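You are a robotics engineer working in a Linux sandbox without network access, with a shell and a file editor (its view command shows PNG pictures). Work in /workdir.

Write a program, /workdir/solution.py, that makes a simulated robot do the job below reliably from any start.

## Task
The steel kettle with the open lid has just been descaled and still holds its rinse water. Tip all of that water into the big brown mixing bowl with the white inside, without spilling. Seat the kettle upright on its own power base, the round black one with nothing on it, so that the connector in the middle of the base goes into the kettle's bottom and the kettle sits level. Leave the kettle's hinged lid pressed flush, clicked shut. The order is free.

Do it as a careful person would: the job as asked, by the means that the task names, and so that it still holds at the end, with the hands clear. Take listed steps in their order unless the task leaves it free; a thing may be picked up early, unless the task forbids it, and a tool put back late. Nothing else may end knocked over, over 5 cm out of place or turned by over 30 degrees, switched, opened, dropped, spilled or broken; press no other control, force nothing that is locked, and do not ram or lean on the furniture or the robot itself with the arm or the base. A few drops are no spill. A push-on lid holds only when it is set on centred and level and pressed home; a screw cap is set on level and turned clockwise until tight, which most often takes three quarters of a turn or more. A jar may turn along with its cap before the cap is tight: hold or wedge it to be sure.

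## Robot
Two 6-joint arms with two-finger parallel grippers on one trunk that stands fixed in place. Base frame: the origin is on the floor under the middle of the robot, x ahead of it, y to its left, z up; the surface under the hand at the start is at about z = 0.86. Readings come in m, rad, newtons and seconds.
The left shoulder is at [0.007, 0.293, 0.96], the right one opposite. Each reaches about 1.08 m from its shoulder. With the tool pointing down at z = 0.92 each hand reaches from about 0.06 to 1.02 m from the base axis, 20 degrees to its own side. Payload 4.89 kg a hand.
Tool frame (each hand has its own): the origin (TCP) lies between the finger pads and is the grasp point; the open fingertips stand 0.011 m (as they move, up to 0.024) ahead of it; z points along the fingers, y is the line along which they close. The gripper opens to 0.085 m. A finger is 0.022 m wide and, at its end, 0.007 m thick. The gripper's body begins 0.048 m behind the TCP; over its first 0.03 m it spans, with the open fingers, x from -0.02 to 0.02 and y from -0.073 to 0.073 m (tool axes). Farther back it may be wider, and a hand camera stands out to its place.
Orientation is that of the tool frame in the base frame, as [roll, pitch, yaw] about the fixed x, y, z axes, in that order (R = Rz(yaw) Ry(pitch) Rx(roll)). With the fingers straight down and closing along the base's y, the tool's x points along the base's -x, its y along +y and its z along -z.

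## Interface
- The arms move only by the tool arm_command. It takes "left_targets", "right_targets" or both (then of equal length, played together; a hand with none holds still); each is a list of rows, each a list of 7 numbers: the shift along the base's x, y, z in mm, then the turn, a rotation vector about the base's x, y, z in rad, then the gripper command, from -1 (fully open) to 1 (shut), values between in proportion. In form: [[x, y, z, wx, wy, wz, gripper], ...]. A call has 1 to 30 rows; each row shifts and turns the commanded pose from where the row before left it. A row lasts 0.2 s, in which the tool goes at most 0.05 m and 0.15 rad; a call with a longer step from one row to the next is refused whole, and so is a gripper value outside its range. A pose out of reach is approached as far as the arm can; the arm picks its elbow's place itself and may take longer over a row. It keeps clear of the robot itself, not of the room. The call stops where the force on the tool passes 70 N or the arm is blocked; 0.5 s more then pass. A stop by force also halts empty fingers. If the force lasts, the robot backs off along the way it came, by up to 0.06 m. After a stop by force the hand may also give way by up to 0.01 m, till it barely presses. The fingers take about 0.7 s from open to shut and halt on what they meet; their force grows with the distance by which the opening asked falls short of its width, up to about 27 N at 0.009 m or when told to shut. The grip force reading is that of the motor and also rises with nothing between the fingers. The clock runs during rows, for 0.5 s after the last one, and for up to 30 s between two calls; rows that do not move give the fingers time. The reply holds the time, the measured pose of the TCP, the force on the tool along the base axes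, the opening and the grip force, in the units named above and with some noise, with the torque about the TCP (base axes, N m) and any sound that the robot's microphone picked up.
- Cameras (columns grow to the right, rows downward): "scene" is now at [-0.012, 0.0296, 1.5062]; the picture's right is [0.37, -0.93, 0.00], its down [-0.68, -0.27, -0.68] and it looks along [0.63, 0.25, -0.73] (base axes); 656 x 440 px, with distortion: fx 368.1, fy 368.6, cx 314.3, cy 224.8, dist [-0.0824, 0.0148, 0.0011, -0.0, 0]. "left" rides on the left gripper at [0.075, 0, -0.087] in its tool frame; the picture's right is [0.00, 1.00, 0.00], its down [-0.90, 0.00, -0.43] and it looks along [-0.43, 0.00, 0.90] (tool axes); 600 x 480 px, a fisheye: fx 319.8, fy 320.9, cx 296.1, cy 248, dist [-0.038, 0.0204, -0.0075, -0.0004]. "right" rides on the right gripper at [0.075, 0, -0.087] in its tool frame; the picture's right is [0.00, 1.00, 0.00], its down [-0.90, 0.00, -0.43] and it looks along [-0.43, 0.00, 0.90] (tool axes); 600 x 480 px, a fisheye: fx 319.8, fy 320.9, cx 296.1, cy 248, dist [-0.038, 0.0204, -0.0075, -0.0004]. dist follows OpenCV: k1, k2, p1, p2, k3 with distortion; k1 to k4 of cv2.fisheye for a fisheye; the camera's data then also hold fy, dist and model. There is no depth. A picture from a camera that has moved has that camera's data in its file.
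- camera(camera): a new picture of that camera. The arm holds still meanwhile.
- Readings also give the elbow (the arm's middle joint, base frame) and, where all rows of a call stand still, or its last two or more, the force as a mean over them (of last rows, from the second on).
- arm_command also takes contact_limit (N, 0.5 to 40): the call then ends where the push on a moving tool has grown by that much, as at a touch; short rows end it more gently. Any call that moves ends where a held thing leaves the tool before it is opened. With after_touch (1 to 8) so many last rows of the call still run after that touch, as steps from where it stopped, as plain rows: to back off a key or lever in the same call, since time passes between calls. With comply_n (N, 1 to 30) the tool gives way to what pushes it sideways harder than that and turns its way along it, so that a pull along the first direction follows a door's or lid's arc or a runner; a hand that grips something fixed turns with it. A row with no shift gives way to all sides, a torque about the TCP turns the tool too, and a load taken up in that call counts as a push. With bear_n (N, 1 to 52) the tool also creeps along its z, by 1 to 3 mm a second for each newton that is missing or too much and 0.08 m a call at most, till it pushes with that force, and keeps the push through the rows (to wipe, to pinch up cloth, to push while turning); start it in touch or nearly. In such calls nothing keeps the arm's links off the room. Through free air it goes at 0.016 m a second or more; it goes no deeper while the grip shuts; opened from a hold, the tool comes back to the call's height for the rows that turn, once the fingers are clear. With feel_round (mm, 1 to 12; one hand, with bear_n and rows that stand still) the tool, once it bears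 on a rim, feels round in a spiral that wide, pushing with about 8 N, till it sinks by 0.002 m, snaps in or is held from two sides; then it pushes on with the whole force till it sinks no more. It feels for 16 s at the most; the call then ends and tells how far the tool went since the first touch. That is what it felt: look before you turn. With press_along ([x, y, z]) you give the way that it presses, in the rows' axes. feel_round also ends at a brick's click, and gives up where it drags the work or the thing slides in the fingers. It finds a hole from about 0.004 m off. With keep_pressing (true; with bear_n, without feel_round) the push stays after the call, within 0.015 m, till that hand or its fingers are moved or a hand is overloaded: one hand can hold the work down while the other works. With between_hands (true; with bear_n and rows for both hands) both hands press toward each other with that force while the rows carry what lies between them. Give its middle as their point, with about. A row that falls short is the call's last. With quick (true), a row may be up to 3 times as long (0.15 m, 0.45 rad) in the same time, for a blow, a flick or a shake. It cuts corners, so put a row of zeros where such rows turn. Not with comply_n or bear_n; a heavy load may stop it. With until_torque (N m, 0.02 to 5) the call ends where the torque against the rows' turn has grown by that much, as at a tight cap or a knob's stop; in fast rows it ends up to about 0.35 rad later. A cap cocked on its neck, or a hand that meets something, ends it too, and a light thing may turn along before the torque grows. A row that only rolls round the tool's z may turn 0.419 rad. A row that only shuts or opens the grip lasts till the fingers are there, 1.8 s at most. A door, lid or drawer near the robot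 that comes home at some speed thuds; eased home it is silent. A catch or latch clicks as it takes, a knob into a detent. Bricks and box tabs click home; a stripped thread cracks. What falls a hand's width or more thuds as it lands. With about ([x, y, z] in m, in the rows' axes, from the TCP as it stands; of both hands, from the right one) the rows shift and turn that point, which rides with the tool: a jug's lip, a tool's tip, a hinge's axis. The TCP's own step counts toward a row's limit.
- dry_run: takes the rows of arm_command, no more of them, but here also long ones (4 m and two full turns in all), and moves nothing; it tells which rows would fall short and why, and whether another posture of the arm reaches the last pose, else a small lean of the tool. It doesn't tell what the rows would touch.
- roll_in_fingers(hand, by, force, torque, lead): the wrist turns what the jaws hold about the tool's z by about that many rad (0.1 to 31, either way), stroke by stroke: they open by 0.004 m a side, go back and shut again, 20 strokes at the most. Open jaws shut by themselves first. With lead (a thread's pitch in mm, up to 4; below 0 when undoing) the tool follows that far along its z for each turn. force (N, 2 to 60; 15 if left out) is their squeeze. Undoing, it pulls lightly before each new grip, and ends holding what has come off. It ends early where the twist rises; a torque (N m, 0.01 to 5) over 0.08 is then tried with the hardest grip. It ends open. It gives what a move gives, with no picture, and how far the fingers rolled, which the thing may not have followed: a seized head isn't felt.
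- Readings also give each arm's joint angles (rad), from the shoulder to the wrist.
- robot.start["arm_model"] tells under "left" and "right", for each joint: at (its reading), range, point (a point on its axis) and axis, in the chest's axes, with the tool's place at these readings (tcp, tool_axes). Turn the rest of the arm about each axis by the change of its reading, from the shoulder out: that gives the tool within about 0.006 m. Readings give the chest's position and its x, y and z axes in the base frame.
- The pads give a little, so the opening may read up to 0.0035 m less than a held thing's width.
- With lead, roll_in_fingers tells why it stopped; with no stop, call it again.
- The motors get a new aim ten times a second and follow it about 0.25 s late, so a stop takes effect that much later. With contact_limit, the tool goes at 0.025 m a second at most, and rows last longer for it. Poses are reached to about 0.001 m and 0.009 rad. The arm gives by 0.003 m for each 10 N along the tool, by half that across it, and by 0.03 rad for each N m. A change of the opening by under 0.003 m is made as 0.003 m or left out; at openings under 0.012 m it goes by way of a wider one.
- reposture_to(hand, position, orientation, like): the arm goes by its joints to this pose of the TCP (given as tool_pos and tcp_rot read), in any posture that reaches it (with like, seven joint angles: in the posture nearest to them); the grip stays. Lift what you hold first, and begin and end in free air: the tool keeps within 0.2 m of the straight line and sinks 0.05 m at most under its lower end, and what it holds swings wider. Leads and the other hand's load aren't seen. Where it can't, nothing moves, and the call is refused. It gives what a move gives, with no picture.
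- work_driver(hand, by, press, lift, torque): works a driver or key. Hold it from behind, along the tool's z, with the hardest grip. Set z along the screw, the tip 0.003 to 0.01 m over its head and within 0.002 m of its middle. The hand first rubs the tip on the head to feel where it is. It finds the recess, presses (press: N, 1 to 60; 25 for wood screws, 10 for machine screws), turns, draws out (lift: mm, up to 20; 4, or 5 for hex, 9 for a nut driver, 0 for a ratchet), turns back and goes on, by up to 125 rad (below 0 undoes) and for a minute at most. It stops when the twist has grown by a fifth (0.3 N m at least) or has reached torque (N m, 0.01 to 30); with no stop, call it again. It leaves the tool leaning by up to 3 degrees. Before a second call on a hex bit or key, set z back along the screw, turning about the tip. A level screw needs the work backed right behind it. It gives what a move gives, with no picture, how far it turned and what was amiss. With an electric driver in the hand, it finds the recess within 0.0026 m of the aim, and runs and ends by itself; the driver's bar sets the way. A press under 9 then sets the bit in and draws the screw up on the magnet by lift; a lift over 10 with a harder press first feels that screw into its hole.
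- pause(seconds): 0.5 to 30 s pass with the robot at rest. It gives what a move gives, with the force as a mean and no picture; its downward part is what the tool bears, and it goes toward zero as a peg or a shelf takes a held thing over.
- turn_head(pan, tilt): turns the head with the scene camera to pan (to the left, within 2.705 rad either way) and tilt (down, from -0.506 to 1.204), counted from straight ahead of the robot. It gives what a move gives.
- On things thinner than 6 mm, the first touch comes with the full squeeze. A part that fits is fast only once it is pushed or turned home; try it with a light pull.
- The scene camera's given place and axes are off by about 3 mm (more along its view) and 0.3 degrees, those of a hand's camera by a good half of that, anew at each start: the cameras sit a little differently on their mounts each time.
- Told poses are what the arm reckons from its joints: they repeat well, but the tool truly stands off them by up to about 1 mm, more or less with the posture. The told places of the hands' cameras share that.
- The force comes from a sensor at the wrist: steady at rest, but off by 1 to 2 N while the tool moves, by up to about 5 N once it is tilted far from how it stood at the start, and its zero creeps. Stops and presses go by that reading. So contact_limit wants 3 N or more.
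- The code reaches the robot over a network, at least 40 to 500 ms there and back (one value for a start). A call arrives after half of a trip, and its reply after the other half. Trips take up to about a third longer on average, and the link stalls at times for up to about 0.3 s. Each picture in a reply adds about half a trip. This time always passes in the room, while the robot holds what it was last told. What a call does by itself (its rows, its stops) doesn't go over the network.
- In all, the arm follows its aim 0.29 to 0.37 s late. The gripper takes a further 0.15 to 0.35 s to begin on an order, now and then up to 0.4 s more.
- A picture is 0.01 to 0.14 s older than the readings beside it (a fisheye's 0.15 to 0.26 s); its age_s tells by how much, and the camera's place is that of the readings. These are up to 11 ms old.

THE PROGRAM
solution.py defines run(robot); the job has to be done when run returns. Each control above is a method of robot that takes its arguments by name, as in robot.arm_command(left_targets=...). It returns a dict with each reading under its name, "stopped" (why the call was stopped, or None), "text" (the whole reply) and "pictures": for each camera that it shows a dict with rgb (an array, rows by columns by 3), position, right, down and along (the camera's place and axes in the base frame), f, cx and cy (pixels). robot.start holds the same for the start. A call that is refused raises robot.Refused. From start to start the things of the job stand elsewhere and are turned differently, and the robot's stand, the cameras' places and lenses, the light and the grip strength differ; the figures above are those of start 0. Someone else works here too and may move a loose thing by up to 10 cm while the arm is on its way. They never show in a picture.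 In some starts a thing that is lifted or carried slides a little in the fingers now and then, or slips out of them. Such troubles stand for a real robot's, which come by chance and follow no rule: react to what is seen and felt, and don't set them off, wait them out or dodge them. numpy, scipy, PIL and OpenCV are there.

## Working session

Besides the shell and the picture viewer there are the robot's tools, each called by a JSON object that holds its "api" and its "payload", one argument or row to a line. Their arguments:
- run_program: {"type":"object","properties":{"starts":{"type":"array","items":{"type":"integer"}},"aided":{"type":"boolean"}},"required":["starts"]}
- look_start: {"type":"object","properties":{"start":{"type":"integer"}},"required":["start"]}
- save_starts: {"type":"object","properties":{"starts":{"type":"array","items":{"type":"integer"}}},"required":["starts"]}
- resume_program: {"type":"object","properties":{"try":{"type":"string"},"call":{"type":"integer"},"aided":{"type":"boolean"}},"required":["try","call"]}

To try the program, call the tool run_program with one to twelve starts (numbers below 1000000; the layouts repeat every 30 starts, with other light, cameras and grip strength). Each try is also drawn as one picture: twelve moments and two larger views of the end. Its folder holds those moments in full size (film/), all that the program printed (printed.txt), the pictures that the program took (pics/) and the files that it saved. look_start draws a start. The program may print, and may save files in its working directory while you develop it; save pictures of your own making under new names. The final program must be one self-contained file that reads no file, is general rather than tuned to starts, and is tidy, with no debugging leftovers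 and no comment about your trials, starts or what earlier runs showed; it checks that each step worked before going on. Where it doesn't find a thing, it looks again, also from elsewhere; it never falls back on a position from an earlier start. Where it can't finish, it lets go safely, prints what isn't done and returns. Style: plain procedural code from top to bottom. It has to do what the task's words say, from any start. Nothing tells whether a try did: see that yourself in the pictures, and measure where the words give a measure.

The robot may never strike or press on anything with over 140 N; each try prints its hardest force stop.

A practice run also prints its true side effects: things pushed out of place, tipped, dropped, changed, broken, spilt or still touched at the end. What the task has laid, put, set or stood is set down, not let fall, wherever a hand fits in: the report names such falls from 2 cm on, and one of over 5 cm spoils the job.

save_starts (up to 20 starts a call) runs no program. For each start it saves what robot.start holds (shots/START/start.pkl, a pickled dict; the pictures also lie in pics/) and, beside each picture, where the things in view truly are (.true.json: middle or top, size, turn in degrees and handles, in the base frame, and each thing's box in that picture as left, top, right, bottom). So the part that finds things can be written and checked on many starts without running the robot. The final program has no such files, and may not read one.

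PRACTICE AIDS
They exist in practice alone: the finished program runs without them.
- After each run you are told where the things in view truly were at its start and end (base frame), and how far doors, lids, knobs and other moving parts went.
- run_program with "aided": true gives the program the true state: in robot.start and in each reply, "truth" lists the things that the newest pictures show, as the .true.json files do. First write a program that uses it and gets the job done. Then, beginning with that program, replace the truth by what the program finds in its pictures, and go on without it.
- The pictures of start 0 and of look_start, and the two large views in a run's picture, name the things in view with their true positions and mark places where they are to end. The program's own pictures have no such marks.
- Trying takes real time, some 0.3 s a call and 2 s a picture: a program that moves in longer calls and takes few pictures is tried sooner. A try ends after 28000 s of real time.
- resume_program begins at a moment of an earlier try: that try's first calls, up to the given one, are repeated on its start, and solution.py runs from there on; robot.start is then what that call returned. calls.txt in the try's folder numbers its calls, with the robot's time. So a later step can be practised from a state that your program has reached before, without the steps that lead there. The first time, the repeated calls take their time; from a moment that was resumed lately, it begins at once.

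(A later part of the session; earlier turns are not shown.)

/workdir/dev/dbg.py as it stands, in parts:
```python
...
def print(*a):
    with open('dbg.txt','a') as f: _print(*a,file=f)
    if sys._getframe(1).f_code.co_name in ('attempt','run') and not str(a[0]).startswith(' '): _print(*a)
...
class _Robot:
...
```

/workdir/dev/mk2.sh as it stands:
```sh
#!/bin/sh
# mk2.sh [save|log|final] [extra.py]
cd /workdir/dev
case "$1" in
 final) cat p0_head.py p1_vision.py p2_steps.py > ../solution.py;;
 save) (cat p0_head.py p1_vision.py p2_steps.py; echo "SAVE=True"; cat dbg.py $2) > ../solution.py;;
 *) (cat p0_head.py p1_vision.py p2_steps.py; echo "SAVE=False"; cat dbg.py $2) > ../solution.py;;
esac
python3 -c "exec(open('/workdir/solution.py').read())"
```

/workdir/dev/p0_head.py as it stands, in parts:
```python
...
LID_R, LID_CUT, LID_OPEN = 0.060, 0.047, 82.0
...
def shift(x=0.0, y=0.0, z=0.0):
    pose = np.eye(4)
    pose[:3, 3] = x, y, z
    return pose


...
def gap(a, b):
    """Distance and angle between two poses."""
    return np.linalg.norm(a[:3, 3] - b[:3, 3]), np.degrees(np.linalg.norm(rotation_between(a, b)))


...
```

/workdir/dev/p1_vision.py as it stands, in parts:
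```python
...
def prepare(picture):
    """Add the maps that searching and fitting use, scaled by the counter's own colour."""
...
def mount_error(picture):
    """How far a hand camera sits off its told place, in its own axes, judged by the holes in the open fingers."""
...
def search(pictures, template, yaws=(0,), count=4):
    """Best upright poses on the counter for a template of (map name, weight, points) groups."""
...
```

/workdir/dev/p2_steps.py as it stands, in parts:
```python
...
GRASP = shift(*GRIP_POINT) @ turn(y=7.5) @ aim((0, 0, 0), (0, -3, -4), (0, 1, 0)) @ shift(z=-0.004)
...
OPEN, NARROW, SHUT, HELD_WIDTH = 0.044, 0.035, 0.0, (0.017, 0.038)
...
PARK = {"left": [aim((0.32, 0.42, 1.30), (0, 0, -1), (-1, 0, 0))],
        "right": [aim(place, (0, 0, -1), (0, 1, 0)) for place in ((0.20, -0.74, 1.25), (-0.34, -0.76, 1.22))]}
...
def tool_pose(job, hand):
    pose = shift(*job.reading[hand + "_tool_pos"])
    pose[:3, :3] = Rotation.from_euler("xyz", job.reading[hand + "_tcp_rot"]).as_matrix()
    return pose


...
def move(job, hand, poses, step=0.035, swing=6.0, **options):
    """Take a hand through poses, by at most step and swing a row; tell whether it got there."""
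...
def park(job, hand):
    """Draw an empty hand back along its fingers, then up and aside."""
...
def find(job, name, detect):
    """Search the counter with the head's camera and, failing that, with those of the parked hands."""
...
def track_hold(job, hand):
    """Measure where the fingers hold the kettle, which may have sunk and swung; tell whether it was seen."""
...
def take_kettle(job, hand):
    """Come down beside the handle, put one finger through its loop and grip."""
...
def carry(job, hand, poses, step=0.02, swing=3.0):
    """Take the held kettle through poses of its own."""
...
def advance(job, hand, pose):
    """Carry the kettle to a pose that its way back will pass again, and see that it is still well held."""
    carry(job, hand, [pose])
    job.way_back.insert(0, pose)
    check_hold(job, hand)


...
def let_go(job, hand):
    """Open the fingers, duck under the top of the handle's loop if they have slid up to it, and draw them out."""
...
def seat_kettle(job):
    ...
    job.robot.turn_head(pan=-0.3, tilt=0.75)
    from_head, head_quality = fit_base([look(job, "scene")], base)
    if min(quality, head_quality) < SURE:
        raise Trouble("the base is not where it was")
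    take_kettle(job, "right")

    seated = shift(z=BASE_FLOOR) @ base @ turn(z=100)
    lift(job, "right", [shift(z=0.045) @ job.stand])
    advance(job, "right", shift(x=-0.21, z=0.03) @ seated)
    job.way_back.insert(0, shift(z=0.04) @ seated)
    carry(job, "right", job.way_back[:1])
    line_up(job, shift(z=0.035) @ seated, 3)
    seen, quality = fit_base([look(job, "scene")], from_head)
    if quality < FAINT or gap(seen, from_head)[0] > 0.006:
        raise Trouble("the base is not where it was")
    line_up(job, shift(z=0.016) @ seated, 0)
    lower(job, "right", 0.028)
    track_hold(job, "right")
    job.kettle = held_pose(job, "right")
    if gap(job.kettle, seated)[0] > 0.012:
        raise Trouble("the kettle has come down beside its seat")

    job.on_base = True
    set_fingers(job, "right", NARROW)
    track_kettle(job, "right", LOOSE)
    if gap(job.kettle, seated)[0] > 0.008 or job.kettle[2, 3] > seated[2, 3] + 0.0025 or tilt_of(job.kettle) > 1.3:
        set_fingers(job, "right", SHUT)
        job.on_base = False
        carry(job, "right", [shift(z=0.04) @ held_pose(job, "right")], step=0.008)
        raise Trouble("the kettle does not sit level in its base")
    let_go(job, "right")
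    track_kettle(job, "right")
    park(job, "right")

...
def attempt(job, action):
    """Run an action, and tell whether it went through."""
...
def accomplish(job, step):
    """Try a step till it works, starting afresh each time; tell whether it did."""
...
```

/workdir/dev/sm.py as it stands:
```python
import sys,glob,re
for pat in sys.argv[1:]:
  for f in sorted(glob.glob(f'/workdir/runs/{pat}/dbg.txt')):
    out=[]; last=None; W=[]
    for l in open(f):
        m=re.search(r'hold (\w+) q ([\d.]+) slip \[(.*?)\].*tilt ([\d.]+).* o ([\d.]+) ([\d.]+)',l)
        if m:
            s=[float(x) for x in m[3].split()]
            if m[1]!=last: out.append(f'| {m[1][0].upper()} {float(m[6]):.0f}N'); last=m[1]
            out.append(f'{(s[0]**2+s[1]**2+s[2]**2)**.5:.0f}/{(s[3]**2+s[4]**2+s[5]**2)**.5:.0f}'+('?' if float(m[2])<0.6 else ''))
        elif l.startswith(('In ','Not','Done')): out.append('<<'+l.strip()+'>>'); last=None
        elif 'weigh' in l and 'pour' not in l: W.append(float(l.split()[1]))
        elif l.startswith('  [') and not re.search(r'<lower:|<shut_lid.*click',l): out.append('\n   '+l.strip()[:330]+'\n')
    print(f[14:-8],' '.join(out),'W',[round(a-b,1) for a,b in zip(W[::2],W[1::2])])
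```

```bash
cd /workdir; for s in 61 64 68 76; do echo == $s; awk '/OFFSET/{f=1} f' runs/022_start$s/dbg.txt | cut -c1-230; done
```

```text
== 61
    OFFSET [-9.5  4.6]
#26 [118] t=288 hold right q 0.84 slip [ 1.2  1.3  2.7  0.3 -1.   1.1] at [ 745.1 -271.1  911.5] tilt 0.4 err [-1.5  0.4 -1.2  0.6 -0.2  0.7] o 0.0244 27.9 Fz -10.4
#27 [121] t=291 hold right q 0.84 slip [ 1.4  1.5  2.5  0.2 -1.1  1.1] at [ 747.7 -271.4  910.6] tilt 0.5 err [-0.4  0.1 -1.1  0.4 -0.3  0.3] o 0.0244 27.8 Fz -10.8
#28 [123] t=293 base radial [ 772.  -280.1] q 0.61 true [0.76, -0.275, 0.871]
#29 [126] t=296 hold right q 0.80 slip [ 1.3  1.3  2.3  0.5 -0.9  1. ] at [ 745.7 -271.6  891.9] tilt 0.4 err [-1.2 -0.7 -1.8  0.2 -0.1  0.2] o 0.0244 27.6 Fz -10.2
  [127] t=300 play:450<move:465<lower:634 right [0.764, -0.395, 1.0226] F [2.8, -1.0, -10.2] o 0.0244 stopped in row 11 (right hand): the force on the tool changed by as much as was asked; the commanded pose now  []
#30 [129] t=301 hold right q 0.73 slip [ 1.2  1.2  2.5  0.5 -1.1  0.8] at [ 746.6 -270.5  879.8] tilt 0.2 err [-0.8 -0.4 -1.5  0.3 -0.2  0.2] o 0.0244 28.1 Fz -8.2
#31 [132] t=309 kettle right q 0.71 moved [ 0.4 -0.7 -1.4] err [-0.6 -1.  -1.4  0.1 -0.1  0.1] lid -0.0
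In seat_kettle: the kettle does not sit level in its base.
    ^^^ [134] t=315
#32 [139] t=324 hold right q 0.85 slip [ 2.   3.4  6.2  1.9 -0.8 -1.9] at [489.8 -50.7 906.7] tilt 1.5 err [-0.8 -1.4 -1.1 -0.1  0.2 -0. ] o 0.0244 27.5 Fz -10.7
  [141] t=330 play:450<move:465<lower:634 right [0.4817, -0.1733, 1.0062] F [3.2, 0.0, -7.2] o 0.0244 stopped in row 14 (right hand): the force on the tool changed by as much as was asked; the commanded pose now  []
#33 [151] t=359 find kettle [495. -50.] yaw 91.0 q 0.91 true [0.487, -0.079, 0.97]
#34 [154] t=363 find base [ 775. -280.] yaw 0.0 q 0.86 true [0.76, -0.275, 0.877]
#35 [158] t=376 base fisheye [ 755.9 -275.6] q 0.92 true [0.76, -0.275, 0.871]
#36 [161] t=380 base radial [ 771.7 -280.1] q 0.88 true [0.76, -0.275, 0.871]
#37 [165] t=390 kettle right q 0.88 moved [-12.5   1.1   0.3] err [-3.4 -2.1 -0.1 -0.1 -0.1  0.1] lid -0.0
#38 [168] t=394 kettle right q 0.90 moved [ 1.8 -0.4 -0.4] err [-1.6 -2.5 -0.1 -0.1 -0.1 -0.3] lid -0.0
#39 [171] t=401 kettle right q 0.81 moved [ 0.6  0.2 -0. ] err [-1.  -2.3 -0.1 -0.1 -0.1 -0.3] lid -0.0
#40 [176] t=410 hold right q 0.84 slip [ 1.5  1.3  0.6  0.1 -0.5 -0.1] at [487.2 -48.3 906.2] tilt 1.2 err [-1.  -2.2 -1.2 -0.4  0.4 -0.4] o 0.0244 27.7 Fz -10.3
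#41 [179] t=416 hold right q 0.90 slip [ 5.6  8.4 33.3  2.3  3.5 -2.9] at [ 554.4 -290.9  865.5] tilt 4.6 err [-1.1 -0.4 -1.5  0.2 -0.   0.3] o 0.0259 27.6 Fz -10.0
In seat_kettle: the kettle has slid in the fingers.
    ^^^ [179] t=416
#42 [183] t=423 hold right q 0.88 slip [ 4.9  9.5 32.7  4.6  5.3 -2.8] at [478.3 -54.3 906.8] tilt 3.0 err [-1.2 -2.1 -2.3 -0.5  0.5 -0.3] o 0.0266 28.3 Fz -10.6
  [185] t=430 play:450<move:465<lower:634 right [0.4744, -0.1702, 1.0322] F [3.6, 0.0, -7.4] o 0.0266 stopped in row 14 (right hand): the force on the tool changed by as much as was asked; the commanded pose now  []
#43 [195] t=458 find kettle [491. -50.] yaw 92.4 q 0.90 true [0.484, -0.08, 0.97]
#44 [198] t=462 find base [ 775. -280.] yaw 0.0 q 0.84 true [0.76, -0.275, 0.877]
#45 [202] t=475 base fisheye [ 755.9 -275.6] q 0.92 true [0.76, -0.275, 0.871]
#46 [205] t=478 base radial [ 772. -280.] q 0.89 true [0.76, -0.275, 0.871]
#47 [209] t=489 kettle right q 0.88 moved [-12.2   0.8   0.2] err [-3.6 -2.1  0.1  0.1  0.   0.2] lid -0.0
#48 [212] t=494 kettle right q 0.90 moved [ 1.2 -0.1 -0.3] err [-2.3 -2.2  0.1  0.1  0.  -0.1] lid -0.0
#49 [215] t=500 kettle right q 0.80 moved [ 0.7  0.5 -0.1] err [-1.6 -1.7  0.1  0.1  0.  -0.2] lid -0.0
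#50 [220] t=509 hold right q 0.85 slip [ 4.6  3.1 23.8  1.1 -0.9  0.7] at [479.  -51.3 883.3] tilt 1.7 err [-0.9 -1.4 -2.1 -0.4  0.4 -0.1] o 0.0244 28.1 Fz -10.1
In seat_kettle: the kettle has slid in the fingers.
    ^^^ [220] t=509
#51 [222] t=511 hold right q 0.85 slip [ 4.7  3.  23.7  1.  -0.9  0.6] at [479.2 -51.3 883.4] tilt 1.7 err [-1.5 -1.4 -2.  -0.4  0.6 -0.1] o 0.0244 27.5 Fz -10.0
  [224] t=517 play:450<move:465<lower:634 right [0.4802, -0.1711, 1.023] F [3.4, -0.6, -7.7] o 0.0244 stopped in row 14 (right hand): the force on the tool changed by as much as was asked; the commanded pose now  []
#52 [234] t=545 find kettle [491. -50.] yaw 92.3 q 0.91 true [0.484, -0.079, 0.97]
#53 [237] t=549 find base [ 775. -280.] yaw 0.0 q 0.85 true [0.76, -0.275, 0.877]
#54 [241] t=562 base fisheye [ 756.  -275.3] q 0.91 true [0.76, -0.275, 0.871]
#55 [244] t=566 base radial [ 771.8 -279.8] q 0.89 true [0.76, -0.275, 0.871]
#56 [248] t=576 kettle right q 0.89 moved [-12.1   0.9   0.2] err [-4.  -2.2 -0.  -0.  -0.   0.5] lid -0.0
#57 [251] t=581 kettle right q 0.90 moved [ 1.5 -0.4 -0.3] err [-2.5 -2.6 -0.  -0.  -0.   0.2] lid -0.0
#58 [254] t=587 kettle right q 0.81 moved [0.4 0.7 0. ] err [-2.1 -2.  -0.  -0.  -0.   0.2] lid -0.0
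#59 [259] t=596 hold right q 0.83 slip [ 1.6  1.1  0.5  0.8 -0.5 -0. ] at [480.2 -48.  906.9] tilt 1.4 err [-1.3 -1.9 -0.8 -0.2  0.4 -0.3] o 0.0244 27.9 Fz -10.7
#60 [262] t=601 hold right q 0.83 slip [ 3.5 -0.5 14.1  1.4 -1.5 -0.3] at [ 542.8 -274.8  894.5] tilt 1.2 err [-1.1 -0.1 -1.3  0.3  0.1  0.2] o 0.0241 27.7 Fz -10.9
    OFFSET [ 3.3 -7.3]
#61 [266] t=608 hold right q 0.86 slip [ 3.5 -0.9 14.7  1.1 -1.6 -0.1] at [ 759.  -282.5  910.5] tilt 0.2 err [-1.6  0.2 -1.3  0.5 -0.   0.3] o 0.0241 27.7 Fz -10.5
#62 [268] t=610 base radial [ 771.9 -279.4] q 0.61 true [0.76, -0.275, 0.871]
#63 [271] t=614 hold right q 0.85 slip [ 3.5 -0.7 14.8  1.1 -1.6 -0. ] at [ 758.5 -282.7  892.4] tilt 0.2 err [-1.5  0.3 -1.2  0.6 -0.3  0.9] o 0.0241 27.9 Fz -9.7
  [272] t=618 play:450<move:465<lower:634 right [0.7788, -0.4035, 1.0291] F [3.2, -0.9, -4.9] o 0.0241 stopped in row 14 (right hand): the force on the tool changed by as much as was asked; the commanded pose now  []
#64 [274] t=619 hold right q 0.74 slip [ 3.5 -0.7 14.   1.4 -1.7  0.1] at [ 758.2 -280.6  875.5] tilt 0.7 err [-1.5 -0.6 -0.8  0.2 -0.1  0.5] o 0.0241 27.5 Fz -7.5
#65 [277] t=624 kettle right q 0.74 moved [-0.4  0.   0.1] err [-1.9 -0.2 -1.1  0.3 -0.1  0.6] lid -0.0
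#66 [281] t=631 kettle right q 0.65 moved [ 0.2  0.1 -0.1] err [-1.7 -0.2 -1.1  0.3 -0.1  0.5] lid -0.0
Done.
== 64
    OFFSET [ 2.6 10.2]
#26 [119] t=269 hold right q 0.80 slip [ 3.  -1.  12.   0.5 -1.5 -0.9] at [ 760.3 -215.8  911. ] tilt 0.3 err [ 0.1  0.6  0.1  0.6 -0.6  0.7] o 0.0241 24.9 Fz -8.9
#27 [122] t=272 hold right q 0.78 slip [ 2.9 -1.4 12.7  0.5 -1.6 -0.6] at [ 762.2 -215.2  910.4] tilt 0.1 err [-0.1  1.1 -0.3  0.7 -0.6  0.8] o 0.0241 24.4 Fz -8.4
#28 [124] t=274 base radial [ 763.3 -223.5] q 0.63 true [0.76, -0.225, 0.871]
#29 [127] t=277 hold right q 0.76 slip [ 2.6 -1.  12.   0.9 -1.4 -0.7] at [ 761.3 -215.5  892. ] tilt 0.2 err [ 0.2  0.7 -0.5  0.4 -0.5  0.5] o 0.0241 24.7 Fz -8.0
  [128] t=280 play:450<move:465<lower:634 right [0.7821, -0.3381, 1.0307] F [-0.8, -2.7, -6.9] o 0.0241 stopped in row 12 (right hand): the force on the tool changed by as much as was asked; the commanded pose now  []
#30 [130] t=282 hold right q 0.72 slip [ 2.9 -1.1 12.1  0.7 -1.7 -0.6] at [ 761.6 -214.9  879. ] tilt 0.4 err [ 0.1 -0.3 -0.6  0.3 -0.5  0.3] o 0.0241 25.0 Fz -5.4
#31 [133] t=289 kettle right q 0.71 moved [-2.8 -0.9 -2.4] err [-0.3  0.1 -0.1  0.3 -0.1  0.1] lid -0.0
In seat_kettle: the kettle does not sit level in its base.
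    ^^^ [135] t=294
#32 [140] t=303 hold right q 0.90 slip [ 4.3 -3.7 20.3  6.3 -0.1 -6.1] at [483.9  -3.1 899.4] tilt 5.4 err [ 0.5 -0.8 -1.2 -0.4  0.2 -0.5] o 0.0244 24.7 Fz -8.7
  [142] t=309 play:450<move:465<lower:634 right [0.4917, -0.1202, 1.0209] F [-0.5, -0.1, -6.4] o 0.0244 stopped in row 13 (right hand): the force on the tool changed by as much as was asked; the commanded pose now  []
#33 [152] t=336 find kettle [488.   4.] yaw 91.9 q 0.90 true [0.488, -0.03, 0.97]
#34 [155] t=340 find base [ 760. -222.] yaw 0.0 q 0.87 true [0.76, -0.225, 0.877]
#35 [159] t=353 base fisheye [ 759.5 -224.9] q 0.94 true [0.76, -0.225, 0.871]
#36 [162] t=356 base radial [ 762.7 -222.4] q 0.91 true [0.76, -0.225, 0.871]
#37 [166] t=365 kettle right q 0.88 moved [-0.8 -1.8 -0. ] err [-0.1 -0.8  0.   0.  -0.1  0.1] lid -0.0
#38 [169] t=369 kettle right q 0.91 moved [ 0.6  0.1 -0.1] err [ 0.5 -0.7  0.   0.  -0.1  0. ] lid -0.0
#39 [172] t=376 kettle right q 0.86 moved [-0.1 -0.  -0.3] err [ 0.4 -0.7  0.   0.  -0.1 -0.3] lid -0.0
#40 [177] t=383 hold right q 0.86 slip [ 0.9  0.1  0.2  0.1 -0.5 -0.6] at [488.6   3.9 906.9] tilt 1.2 err [ 1.2 -1.2  0.2 -0.1 -0.  -0.7] o 0.0244 25.1 Fz -9.6
#41 [180] t=388 hold right q 0.80 slip [ 1.2 -0.1  3.9  0.7 -1.1 -0.7] at [ 548.7 -224.3  903.2] tilt 0.9 err [ 1.1 -0.8 -0.7 -0.2 -0.2 -0.3] o 0.0241 24.6 Fz -8.9
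    OFFSET [-4.7 -6.5]
#42 [184] t=394 hold right q 0.83 slip [ 3.  -0.9  9.8  0.6 -1.6 -0.6] at [ 755.  -231.4  906.4] tilt 0.7 err [ 0.6  0.7 -0.5  0.7 -0.6  0.5] o 0.0241 24.5 Fz -8.3
#43 [187] t=397 hold right q 0.84 slip [ 2.5 -1.2  9.5  0.6 -1.5 -0.6] at [ 754.3 -231.6  910.9] tilt 0.2 err [ 0.7  0.2 -0.8  0.3 -0.5  0. ] o 0.0241 24.6 Fz -9.0
#44 [189] t=399 base radial [ 763.4 -222.8] q 0.62 true [0.76, -0.225, 0.871]
#45 [192] t=402 hold right q 0.83 slip [ 2.5 -0.7  9.7  0.7 -1.5 -0.5] at [ 755.2 -231.3  892. ] tilt 0.2 err [ 0.7  0.8 -0.5  0.7 -0.5  0.6] o 0.0241 24.5 Fz -8.4
  [193] t=406 play:450<move:465<lower:634 right [0.7746, -0.3527, 1.0253] F [0.5, -0.8, -5.5] o 0.0241 stopped in row 14 (right hand): the force on the tool changed by as much as was asked; the commanded pose now  []
#46 [195] t=407 hold right q 0.73 slip [ 2.2 -1.   9.3  0.5 -1.8 -1.3] at [ 756.3 -228.8  875.8] tilt 0.4 err [ 0.4  0.4 -0.5  0.3 -0.6  0.6] o 0.0241 24.5 Fz -7.1
#47 [198] t=413 kettle right q 0.73 moved [ 0.8  0.  -0. ] err [ 0.4 -0.1 -0.8  0.2 -0.2 -0.1] lid -0.0
#48 [202] t=420 kettle right q 0.62 moved [ 0.3 -0.1 -0. ] err [ 0.6 -0.2 -0.8  0.2 -0.2 -0.1] lid -0.0
Done.
== 68
    OFFSET [-3.8 -9.8]
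#26 [118] t=245 hold right q 0.84 slip [ 1.   0.9  1.5 -0.  -0.6  1. ] at [ 755.1 -333.3  909.7] tilt 0.6 err [ 0.4  1.3 -0.6  0.5 -0.6  0.8] o 0.0247 32.6 Fz -9.6
#27 [121] t=247 hold right q 0.86 slip [ 1.1  0.5  1.4  0.  -0.6  0.9] at [ 754.2 -335.1  910.9] tilt 0.2 err [ 1.3  1.1 -0.9  0.4 -0.7  0.4] o 0.0247 33.1 Fz -10.1
#28 [123] t=248 base radial [ 765.8 -323.1] q 0.64 true [0.76, -0.325, 0.871]
#29 [126] t=251 hold right q 0.83 slip [ 0.8  0.7  1.8 -0.  -0.6  0.9] at [ 755.4 -333.4  892.1] tilt 0.2 err [ 0.7  2.  -0.4  0.7 -0.5  0.6] o 0.0247 32.8 Fz -10.0
  [127] t=254 play:450<move:465<lower:634 right [0.774, -0.4564, 1.0166] F [1.3, 1.5, -7.9] o 0.0245 stopped in row 13 (right hand): the force on the tool changed by as much as was asked; the commanded pose now  []
#30 [129] t=255 hold right q 0.74 slip [ 1.   0.4  1.   0.1 -0.7  0.6] at [ 755.7 -330.5  877. ] tilt 1.0 err [ 0.6  0.8 -0.4  0.4 -0.5  0.5] o 0.0245 32.5 Fz -8.3
#31 [132] t=262 kettle right q 0.71 moved [-0.1 -0.3 -0.2] err [ 0.2  0.9 -0.4  0.1 -0.2  0.3] lid -0.0
#32 [136] t=267 kettle right q 0.58 moved [ 0.2 -0.2  0.1] err [ 0.6  0.3 -0.3 -0.1 -0.3  0.3] lid -0.0
Done.
== 76
    OFFSET [-10.5   0.5]
#26 [118] t=251 hold right q 0.84 slip [ 1.6 -1.4  4.   0.2 -1.7 -1.5] at [ 750.8 -274.8  911.3] tilt 0.4 err [ 1.8 -0.  -0.3  0.2 -0.6 -0.4] o 0.0241 34.1 Fz -9.1
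#27 [120] t=252 base radial [ 766.1 -277.6] q 0.62 true [0.76, -0.275, 0.871]
#28 [123] t=255 hold right q 0.83 slip [ 2.7 -1.6  7.4  0.5 -1.7 -1.6] at [ 748.9 -276.9  888.7] tilt 0.3 err [ 0.9  0.1  0.   0.3 -0.5  0.3] o 0.0241 34.7 Fz -8.8
#29 [126] t=257 hold right q 0.83 slip [ 2.8 -1.7  7.3  0.5 -1.7 -1.6] at [ 750.1 -276.3  891.9] tilt 0.3 err [ 1.5  0.2 -0.1  0.4 -0.6  0. ] o 0.0241 34.8 Fz -9.4
  [127] t=260 play:450<move:465<lower:634 right [0.7714, -0.3989, 1.0251] F [0.6, 0.4, -8.2] o 0.0238 stopped in row 12 (right hand): the force on the tool changed by as much as was asked; the commanded pose now  []
#30 [129] t=261 hold right q 0.73 slip [ 2.8 -1.7  7.5  0.7 -1.8 -1.9] at [ 750.  -274.8  879.1] tilt 0.9 err [ 1.4 -0.  -0.2  0.3 -0.8  0.2] o 0.0238 35.4 Fz -6.9
#31 [132] t=268 kettle right q 0.73 moved [ 5.5 -1.  -1.2] err [ 0.4  0.2  0.3  0.4 -0.5  0.3] lid -0.0
#32 [136] t=273 kettle right q 0.60 moved [ 0.5 -0.4 -0. ] err [ 0.9 -0.2  0.3  0.4 -0.5  0.3] lid -0.0
Done.
```

```bash
cd /workdir; python3 dev/sm.py '022_*'; cat runs/022_start61/printed.txt; python3 - <<'EOF'
import glob,re,numpy as np
for f in sorted(glob.glob('/workdir/runs/0[12][0-9]_*/dbg.txt')):
    if f[14:17]<'016': continue
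    L=open(f).read().split('\n')
    if not any(l.startswith('Done') for l in L): continue
    b=[re.search(r'base fisheye \[(.*?)\].*true (.*)',l) for l in L]; b=[m for m in b if m]
    h=[re.search(r'hold right.* at \[(.*?)\] tilt ([\d.]+)',l) for l in L]; h=[m for m in h if m]
    k=[l for l in L if 'kettle right' in l]
    if not b: continue
    B=np.array(b[-1][1].split(),float); H=np.array(h[-1][1].split(),float)
    print(f[14:-8],'off',np.round(H[:2]-B,1),'z',H[2],'tilt',h[-1][2],'| base',B,b[-1][2],'|',re.search(r'q [\d.]+ moved \[.*?\]',k[-2])[0])
EOF
```

```text
022_start61 | L 28N 1/0 1/1 7/3 8/3 7/4 15/4 | R 28N 2/1 2/1 3/2 3/2 3/1 3/1 <<In seat_kettle: the kettle does not sit level in its base.>> | R 28N 7/3 2/1 35/5 <<In seat_kettle: the kettle has slid in the fingers.>> | R 28N 34/8 24/2 <<In seat_kettle: the kettle has slid in the fingers.>> | R 28N 24/1 2/1 15/2 15/2 15/2 14/2 <<Done.>> W [9.1]
022_start64 | L 24N 1/1 1/1 1/1 1/2 2/4 1/3 | R 25N 1/0 12/2 12/2 13/2 12/2 12/2 <<In seat_kettle: the kettle does not sit level in its base.>> | R 25N 21/9 1/1 4/1 10/2 10/2 10/2 10/2 <<Done.>> W [8.9]
022_start68 | L 33N 2/1 2/1 1/1 2/2 2/3 2/2 | R 33N 1/0 1/1 2/1 2/1 2/1 1/1 <<Done.>> W [8.6]
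022_start76 | L 34N 2/1 2/1 7/4 7/4 8/5 13/6 | R 35N 2/1 4/2 5/2 8/2 8/2 8/3 <<Done.>> W [9.1]
In seat_kettle: the kettle does not sit level in its base.
In seat_kettle: the kettle has slid in the fingers.
In seat_kettle: the kettle has slid in the fingers.
Done.
016_start11 off [ 0.  -0.5] z 874.1 tilt 0.3 | base [ 756.7 -326.4] [0.76, -0.325, 0.871] | q 0.79 moved [ 0.8  0.2 -0. ]
016_start12 off [-0.8 -0.7] z 874.5 tilt 0.5 | base [ 759.6 -275. ] [0.76, -0.275, 0.871] | q 0.81 moved [ 0.4 -0.  -0.1]
016_start13 off [1.1 0.1] z 874.5 tilt 0.1 | base [ 757.9 -325.5] [0.76, -0.325, 0.871] | q 0.81 moved [ 0.2 -0.   0. ]
016_start14 off [0.1 0.6] z 875.6 tilt 0.1 | base [ 758.9 -275.5] [0.76, -0.275, 0.871] | q 0.82 moved [-0.2  0.4 -0.1]
016_start16 off [-0.1  0.8] z 875.4 tilt 0.1 | base [ 758.9 -275.1] [0.76, -0.275, 0.871] | q 0.81 moved [ 0.4  0.1 -0.2]
016_start17 off [-0.2  0.1] z 875.0 tilt 0.1 | base [ 757.9 -276.4] [0.76, -0.275, 0.871] | q 0.81 moved [ 0.4  0.4 -0.1]
016_start18 off [0.3 0.5] z 875.4 tilt 0.2 | base [ 759.1 -275.7] [0.76, -0.275, 0.871] | q 0.82 moved [ 0.3  0.1 -0.2]
016_start2 off [0.7 0.3] z 876.5 tilt 0.4 | base [ 762.6 -277.6] [0.76, -0.275, 0.871] | q 0.81 moved [0.6 0.9 0.1]
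016_start7 off [-0.7  0.3] z 874.9 tilt 0.3 | base [ 756.7 -225.4] [0.76, -0.225, 0.871] | q 0.79 moved [ 0.5  0.6 -0. ]
016_start8 off [-0.8  0.7] z 876.0 tilt 0.3 | base [ 759.3 -325.7] [0.76, -0.325, 0.871] | q 0.85 moved [ 0.   0.4 -0.2]
017_start10 off [1.3 3.7] z 876.2 tilt 0.4 | base [ 759.4 -225.3] [0.76, -0.225, 0.871] | q 0.85 moved [ 0.8  0.4 -0.4]
017_start15 off [0.6 0.7] z 875.5 tilt 0.1 | base [ 708.4 -324.4] [0.71, -0.325, 0.871] | q 0.84 moved [1.  0.5 0.1]
017_start17 off [-0.7 -0.8] z 875.6 tilt 0.1 | base [ 758.  -276.3] [0.76, -0.275, 0.871] | q 0.83 moved [ 0.4  0.4 -0.1]
017_start19 off [0.2 0.3] z 875.1 tilt 0.3 | base [ 709.  -275.9] [0.71, -0.275, 0.871] | q 0.85 moved [-0.   0.  -0.2]
017_start5 off [-1.1  0.6] z 876.0 tilt 0.2 | base [ 810.3 -226.1] [0.81, -0.225, 0.871] | q 0.88 moved [-0.3  0.2 -0.3]
017_start8 off [0.3 0.1] z 875.2 tilt 0.3 | base [ 759.7 -325.4] [0.76, -0.325, 0.871] | q 0.83 moved [ 0.1  0.1 -0.2]
018_start33 off [-0.4  0.5] z 876.1 tilt 0.5 | base [ 759.8 -326.8] [0.76, -0.325, 0.871] | q 0.87 moved [ 0.   0.5 -0.2]
018_start34 off [-0.7  0.5] z 875.8 tilt 0.6 | base [ 759.3 -224.6] [0.76, -0.225, 0.871] | q 0.85 moved [0.9 0.6 0.1]
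018_start36 off [-1.1  0.2] z 876.3 tilt 0.6 | base [ 810.6 -274.6] [0.81, -0.275, 0.871] | q 0.85 moved [ 0.7  0.1 -0.1]
018_start38 off [-0.1 -0.2] z 875.4 tilt 0.3 | base [ 758.  -325.7] [0.76, -0.325, 0.871] | q 0.81 moved [ 0.2  0.2 -0.1]
018_start40 off [-0.4  0.8] z 874.5 tilt 0.5 | base [ 757.8 -224.7] [0.76, -0.225, 0.871] | q 0.81 moved [ 0.7  0.1 -0.1]
018_start45 off [-1.3  1.4] z 874.6 tilt 0.2 | base [ 708.4 -324.6] [0.71, -0.325, 0.871] | q 0.82 moved [0.1 0.3 0.1]
020_start10 off [0.6 2.3] z 876.8 tilt 0.6 | base [ 759.5 -225.1] [0.76, -0.225, 0.871] | q 0.79 moved [-0.1 -0.5  0.3]
020_start31 off [-0.8  0. ] z 875.3 tilt 0.5 | base [ 758.4 -276.5] [0.76, -0.275, 0.871] | q 0.71 moved [ 0.3 -0.  -0.5]
020_start35 off [-0.4  0.5] z 876.0 tilt 0.1 | base [ 810.1 -227.4] [0.81, -0.225, 0.871] | q 0.76 moved [ 0.1 -0.2  0.2]
020_start45 off [-0.4 -0.3] z 875.1 tilt 0.5 | base [ 708.5 -324.5] [0.71, -0.325, 0.871] | q 0.73 moved [-0.3  1.  -0.5]
020_start49 off [ 0.  -0.8] z 874.9 tilt 0.5 | base [ 709.  -275.2] [0.71, -0.275, 0.871] | q 0.70 moved [-0.1 -0.3 -0.3]
020_start5 off [0.9 1.5] z 875.3 tilt 0.5 | base [ 810.1 -225.9] [0.81, -0.225, 0.871] | q 0.72 moved [ 0.8  0.6 -0.4]
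021_start60 off [0.7 0.8] z 876.2 tilt 0.5 | base [ 760.6 -275.2] [0.76, -0.275, 0.871] | q 0.71 moved [-0.6  1.1 -0.2]
021_start62 off [-1.   0.5] z 875.1 tilt 0.6 | base [ 760.  -276.7] [0.76, -0.275, 0.871] | q 0.70 moved [-0.1  0.1 -0.1]
021_start67 off [0.  0.3] z 875.3 tilt 0.2 | base [ 759.1 -227.5] [0.76, -0.225, 0.871] | q 0.71 moved [ 0.3  0.3 -0.4]
021_start73 off [-0.1  0.1] z 875.6 tilt 0.3 | base [ 758.9 -325.9] [0.76, -0.325, 0.871] | q 0.71 moved [-0.1  0.2 -0.2]
022_start61 off [ 2.2 -5.3] z 875.5 tilt 0.7 | base [ 756.  -275.3] [0.76, -0.275, 0.871] | q 0.74 moved [-0.4  0.   0.1]
022_start64 off [-3.2 -3.9] z 875.8 tilt 0.4 | base [ 759.5 -224.9] [0.76, -0.225, 0.871] | q 0.73 moved [ 0.8  0.  -0. ]
022_start68 off [-3.  -6.2] z 877.0 tilt 1.0 | base [ 758.7 -324.3] [0.76, -0.325, 0.871] | q 0.71 moved [-0.1 -0.3 -0.2]
022_start76 off [-10.5   1.5] z 879.1 tilt 0.9 | base [ 760.5 -276.3] [0.76, -0.275, 0.871] | q 0.73 moved [ 5.5 -1.  -1.2]
```

```bash
cd /workdir/dev; cp p2_steps.py p2_v3.py; python3 - <<'EOF'
s=open('p2_steps.py').read()
a='''    advance(job, "right", shift(x=-0.21, z=0.03) @ seated)
    job.way_back.insert(0, shift(z=0.04) @ seated)
    carry(job, "right", job.way_back[:1])
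'''
b='''    advance(job, "right", shift(x=-0.21, z=0.05) @ seated)
    advance(job, "right", shift(z=0.055) @ seated)
'''
assert a in s; s=s.replace(a,b)
a='gap(job.kettle, seated)[0] > 0.008 or'; assert a in s; s=s.replace(a,'gap(job.kettle, seated)[0] > 0.005 or')
open('p2_steps.py','w').write(s)
EOF
cat > x6.py <<'EOF'

# really move the kettle by 10 cm first, then run the program
def run(robot):
    robot=_Robot(robot)
    job = SimpleNamespace(robot=robot, reading=robot.start, opening={"left": OPEN, "right": OPEN}, clicks=0,
                          kettle=None, lid=LID_OPEN, stand=None, on_base=False, carrier=None, hold=GRASP, way_back=[])
    job.mount = {hand: mount_error(prepare(robot.start["pictures"][hand])) for hand in PARK} | {"scene": np.zeros(3)}
    attempt(job, withdraw)
    job.kettle=find(job,'kettle',detect_kettle)
    x,y=job.kettle[:2,3]
    if x<0.47: d=(-0.06,-0.08) if y<-0.075 else (-0.06,0.08)
    elif x>0.52: d=(0.08,-0.06) if y<-0.025 else (0.08,0.06)
    else: d=(0,-0.1) if y<-0.075 else (0,0.1) if y>-0.025 else (-0.06,0.0)
    print('    PREMOVE',d)
    take_kettle(job,'right')
    carry(job,'right',[shift(z=0.035)@job.stand],step=0.008); track_hold(job,'right')
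    job.stand=shift(*d)@job.stand
    carry(job,'right',[shift(z=0.035)@job.stand],step=0.008); track_hold(job,'right')
    carry(job,'right',[shift(z=0.008)@job.stand],step=0.006)
    move(job,'right',[shift(z=-0.04)@tool_pose(job,'right')],step=0.002,contact_limit=17)
    let_go(job,'right'); park(job,'right')
    print('    PREMOVED')
    steps = [(shut_lid, "shutting the lid"), (empty_kettle, "emptying the kettle into the bowl"),
             (seat_kettle, "seating the kettle on its base")]
    while steps and accomplish(job, steps[0][0]):
        steps.pop(0)
    print("Not done: " + ", ".join(name for _, name in steps) + "." if steps else "Done.")
EOF
./mk2.sh log x6.py
```

```text
(no output)
```

{"api": "run_program", "payload": {
  "starts": [75,79,65,66,63,70],
  "aided": true
}}

```text
start 75: the program ran to its end; ended at 340 s after 166 calls; force stops 0; side effects: none; picture: runs/023_start75/film.png
truly, at the start (base frame, m): electric kettle middle [0.44, -0.132, 0.97], turned -90.0 degrees; mixing bowl middle [0.476, 0.345, 0.91], turned 83.0 degrees; kettle base top [0.71, -0.325, 0.877], turned -90.0 degrees; kettle lid middle [0.441, -0.154, 1.138], turned to 81.8 degrees (shut 0.0, open 82.0); cup cupboard door middle [0.575, 0.231, 1.678], turned to 0.0 degrees (shut 0.0, open 100.0); jam cupboard door middle [0.575, -0.194, 1.678], turned to 0.0 degrees (shut 0.0, open 100.0); kettle switch middle [0.342, -0.156, 0.882], turned to 0.0 degrees (shut 0.0, open 14.0)
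truly, at the end (base frame, m): electric kettle middle [0.712, -0.356, 0.986], turned -81.0 degrees; mixing bowl middle [0.476, 0.345, 0.91], turned 83.0 degrees; kettle lid middle [0.708, -0.327, 1.095], turned to -0.0 degrees (shut 0.0, open 82.0)
truly, parts that move: kettle lid turns from 0 (shut) to 82 (open) degrees: 81.8 at the start, -0 to 81.9 on the way, -0 at the end; cup cupboard door turns from 0 (shut) to 100 (open) degrees: 0 at the start, 0 to 0 on the way, 0 at the end; jam cupboard door turns from 0 (shut) to 100 (open) degrees: 0 at the start, 0 to 0 on the way, 0 at the end; kettle switch turns from 0 (shut) to 14 (open) degrees: 0 at the start, 0 to 0 on the way, 0 at the end; coffee pot switch turns from 0 (shut) to 14 (open) degrees: -0 at the start, -0 to -0 on the way, -0 at the end; top stack drawer slides from 0 (shut) to 351 (open) mm: 0 at the start, 0 to 0 on the way, 0 at the end; front left hob knob turns from 0 (shut) to 160 (open) degrees: 0 at the start, 0 to 0 on the way, 0 at the end; back left hob knob turns from 0 (shut) to 160 (open) degrees: 0 at the start, 0 to 0 on the way, 0 at the end
Done.

start 79: the program ran to its end; ended at 382 s after 184 calls; force stops 0; side effects: none; picture: runs/023_start79/film.png
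truly, at the start (base frame, m): electric kettle middle [0.44, -0.082, 0.97], turned -90.0 degrees; mixing bowl middle [0.452, 0.394, 0.91], turned -43.0 degrees; kettle base top [0.71, -0.275, 0.877], turned -90.0 degrees; kettle lid middle [0.441, -0.104, 1.138], turned to 81.8 degrees (shut 0.0, open 82.0); jam cupboard door middle [0.575, -0.144, 1.678], turned to 0.0 degrees (shut 0.0, open 100.0)
truly, at the end (base frame, m): electric kettle middle [0.712, -0.307, 0.986], turned -81.0 degrees; mixing bowl middle [0.452, 0.394, 0.91], turned -43.0 degrees; kettle base top [0.71, -0.275, 0.877], turned -90.0 degrees; kettle lid middle [0.708, -0.278, 1.095], turned to -0.0 degrees (shut 0.0, open 82.0)
truly, parts that move: kettle lid turns from 0 (shut) to 82 (open) degrees: 81.8 at the start, 0 to 81.9 on the way, -0 at the end; jam cupboard door turns from 0 (shut) to 100 (open) degrees: 0 at the start, 0 to 0 on the way, 0 at the end; kettle switch turns from 0 (shut) to 14 (open) degrees: 0 at the start, 0 to 0 on the way, 0 at the end; coffee pot switch turns from 0 (shut) to 14 (open) degrees: -0 at the start, -0 to -0 on the way, -0 at the end; top stack drawer slides from 0 (shut) to 351 (open) mm: 0 at the start, 0 to 0 on the way, 0 at the end; front left hob knob turns from 0 (shut) to 160 (open) degrees: 0 at the start, 0 to 0 on the way, 0 at the end; back left hob knob turns from 0 (shut) to 160 (open) degrees: 0 at the start, 0 to 0 on the way, 0 at the end
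In shut_lid: the kettle is not where it was.
Done.

start 65: the program ran to its end; ended at 375 s after 172 calls; force stops 0; side effects: none; picture: runs/023_start65/film.png
truly, at the start (base frame, m): electric kettle middle [0.54, -0.032, 0.97], turned -90.0 degrees; mixing bowl middle [0.543, 0.417, 0.91], turned 172.0 degrees; kettle base top [0.81, -0.225, 0.877], turned -90.0 degrees; kettle lid middle [0.541, -0.054, 1.138], turned to 81.8 degrees (shut 0.0, open 82.0); kettle switch middle [0.442, -0.056, 0.882], turned to 0.0 degrees (shut 0.0, open 14.0)
truly, at the end (base frame, m): electric kettle middle [0.814, -0.255, 0.986], turned -81.0 degrees; mixing bowl middle [0.543, 0.417, 0.91], turned 172.0 degrees; kettle base top [0.81, -0.225, 0.877], turned -90.0 degrees; kettle lid middle [0.81, -0.227, 1.095], turned to -0.0 degrees (shut 0.0, open 82.0)
truly, parts that move: kettle lid turns from 0 (shut) to 82 (open) degrees: 81.8 at the start, 0 to 81.9 on the way, -0 at the end; kettle switch turns from 0 (shut) to 14 (open) degrees: 0 at the start, 0 to 0 on the way, 0 at the end; coffee pot switch turns from 0 (shut) to 14 (open) degrees: -0 at the start, -0 to -0 on the way, -0 at the end; top stack drawer slides from 0 (shut) to 351 (open) mm: 0 at the start, 0 to 0 on the way, 0 at the end; jam cupboard door turns from 0 (shut) to 100 (open) degrees: 0 at the start, 0 to 0 on the way, 0 at the end; front left hob knob turns from 0 (shut) to 160 (open) degrees: 0 at the start, 0 to 0 on the way, 0 at the end; back left hob knob turns from 0 (shut) to 160 (open) degrees: 0 at the start, 0 to 0 on the way, 0 at the end
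Done.

start 66: the program ran to its end; ended at 363 s after 172 calls; force stops 0; side effects: none; picture: runs/023_start66/film.png
truly, at the start (base frame, m): electric kettle middle [0.54, -0.082, 0.97], turned -90.0 degrees; mixing bowl middle [0.611, 0.384, 0.91], turned -177.0 degrees; kettle base top [0.81, -0.275, 0.877], turned -90.0 degrees; kettle lid middle [0.541, -0.104, 1.138], turned to 81.8 degrees (shut 0.0, open 82.0); kettle switch middle [0.442, -0.106, 0.882], turned to 0.0 degrees (shut 0.0, open 14.0)
truly, at the end (base frame, m): electric kettle middle [0.816, -0.306, 0.986], turned -81.0 degrees; mixing bowl middle [0.611, 0.384, 0.91], turned -177.0 degrees; kettle base top [0.81, -0.275, 0.877], turned -90.0 degrees; kettle lid middle [0.812, -0.277, 1.095], turned to -0.0 degrees (shut 0.0, open 82.0)
truly, parts that move: kettle lid turns from 0 (shut) to 82 (open) degrees: 81.8 at the start, -0 to 81.9 on the way, -0 at the end; kettle switch turns from 0 (shut) to 14 (open) degrees: 0 at the start, 0 to 0 on the way, 0 at the end; top stack drawer slides from 0 (shut) to 351 (open) mm: 0 at the start, 0 to 0 on the way, 0 at the end; coffee pot switch turns from 0 (shut) to 14 (open) degrees: -0 at the start, -0 to -0 on the way, 0 at the end; front left hob knob turns from 0 (shut) to 160 (open) degrees: 0 at the start, 0 to 0 on the way, 0 at the end; jam cupboard door turns from 0 (shut) to 100 (open) degrees: 0 at the start, 0 to 0 on the way, 0 at the end; cup cupboard door turns from 0 (shut) to 100 (open) degrees: 0 at the start, 0 to 0 on the way, 0 at the end; back left hob knob turns from 0 (shut) to 160 (open) degrees: 0 at the start, 0 to 0 on the way, 0 at the end
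Done.

start 63: the program ran to its end; ended at 371 s after 166 calls; force stops 0; side effects: none; picture: runs/023_start63/film.png
truly, at the start (base frame, m): electric kettle middle [0.49, -0.132, 0.97], turned -90.0 degrees; mixing bowl middle [0.518, 0.272, 0.91], turned 165.0 degrees; kettle base top [0.76, -0.325, 0.877], turned -90.0 degrees; kettle lid middle [0.491, -0.154, 1.138], turned to 81.8 degrees (shut 0.0, open 82.0); kettle switch middle [0.392, -0.156, 0.882], turned to 0.0 degrees (shut 0.0, open 14.0)
truly, at the end (base frame, m): electric kettle middle [0.764, -0.355, 0.986], turned -81.0 degrees; mixing bowl middle [0.518, 0.272, 0.91], turned 165.0 degrees; kettle lid middle [0.76, -0.326, 1.095], turned to -0.0 degrees (shut 0.0, open 82.0)
truly, parts that move: kettle lid turns from 0 (shut) to 82 (open) degrees: 81.8 at the start, -0 to 81.9 on the way, -0 at the end; kettle switch turns from 0 (shut) to 14 (open) degrees: 0 at the start, 0 to 0 on the way, 0 at the end; coffee pot switch turns from 0 (shut) to 14 (open) degrees: -0 at the start, -0 to -0 on the way, -0 at the end; top stack drawer slides from 0 (shut) to 351 (open) mm: 0 at the start, 0 to 0 on the way, 0 at the end; front left hob knob turns from 0 (shut) to 160 (open) degrees: 0 at the start, 0 to 0 on the way, 0 at the end; back left hob knob turns from 0 (shut) to 160 (open) degrees: 0 at the start, 0 to 0 on the way, 0 at the end
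Done.

start 70: the program ran to its end; ended at 346 s after 166 calls; force stops 0; side effects: none; picture: runs/023_start70/film.png
truly, at the start (base frame, m): electric kettle middle [0.49, -0.032, 0.97], turned -90.0 degrees; mixing bowl middle [0.596, 0.545, 0.91], turned 80.0 degrees; kettle base top [0.76, -0.225, 0.877], turned -90.0 degrees; kettle lid middle [0.491, -0.054, 1.138], turned to 81.8 degrees (shut 0.0, open 82.0); kettle switch middle [0.392, -0.056, 0.882], turned to 0.0 degrees (shut 0.0, open 14.0)
truly, at the end (base frame, m): electric kettle middle [0.767, -0.258, 0.986], turned -80.0 degrees; mixing bowl middle [0.596, 0.545, 0.91], turned 80.0 degrees; kettle base top [0.76, -0.225, 0.877], turned -90.0 degrees; kettle lid middle [0.763, -0.229, 1.095], turned to -0.0 degrees (shut 0.0, open 82.0)
truly, parts that move: kettle lid turns from 0 (shut) to 82 (open) degrees: 81.8 at the start, -0 to 81.8 on the way, -0 at the end; kettle switch turns from 0 (shut) to 14 (open) degrees: 0 at the start, 0 to 0 on the way, 0 at the end; coffee pot switch turns from 0 (shut) to 14 (open) degrees: -0 at the start, -0 to -0 on the way, -0 at the end; top stack drawer slides from 0 (shut) to 351 (open) mm: 0 at the start, 0 to 0 on the way, 0 at the end; cup cupboard door turns from 0 (shut) to 100 (open) degrees: 0 at the start, 0 to 0 on the way, 0 at the end; jam cupboard door turns from 0 (shut) to 100 (open) degrees: 0 at the start, 0 to 0 on the way, 0 at the end; front left hob knob turns from 0 (shut) to 160 (open) degrees: 0 at the start, 0 to 0 on the way, 0 at the end; back left hob knob turns from 0 (shut) to 160 (open) degrees: 0 at the start, 0 to 0 on the way, 0 at the end
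Done.
```

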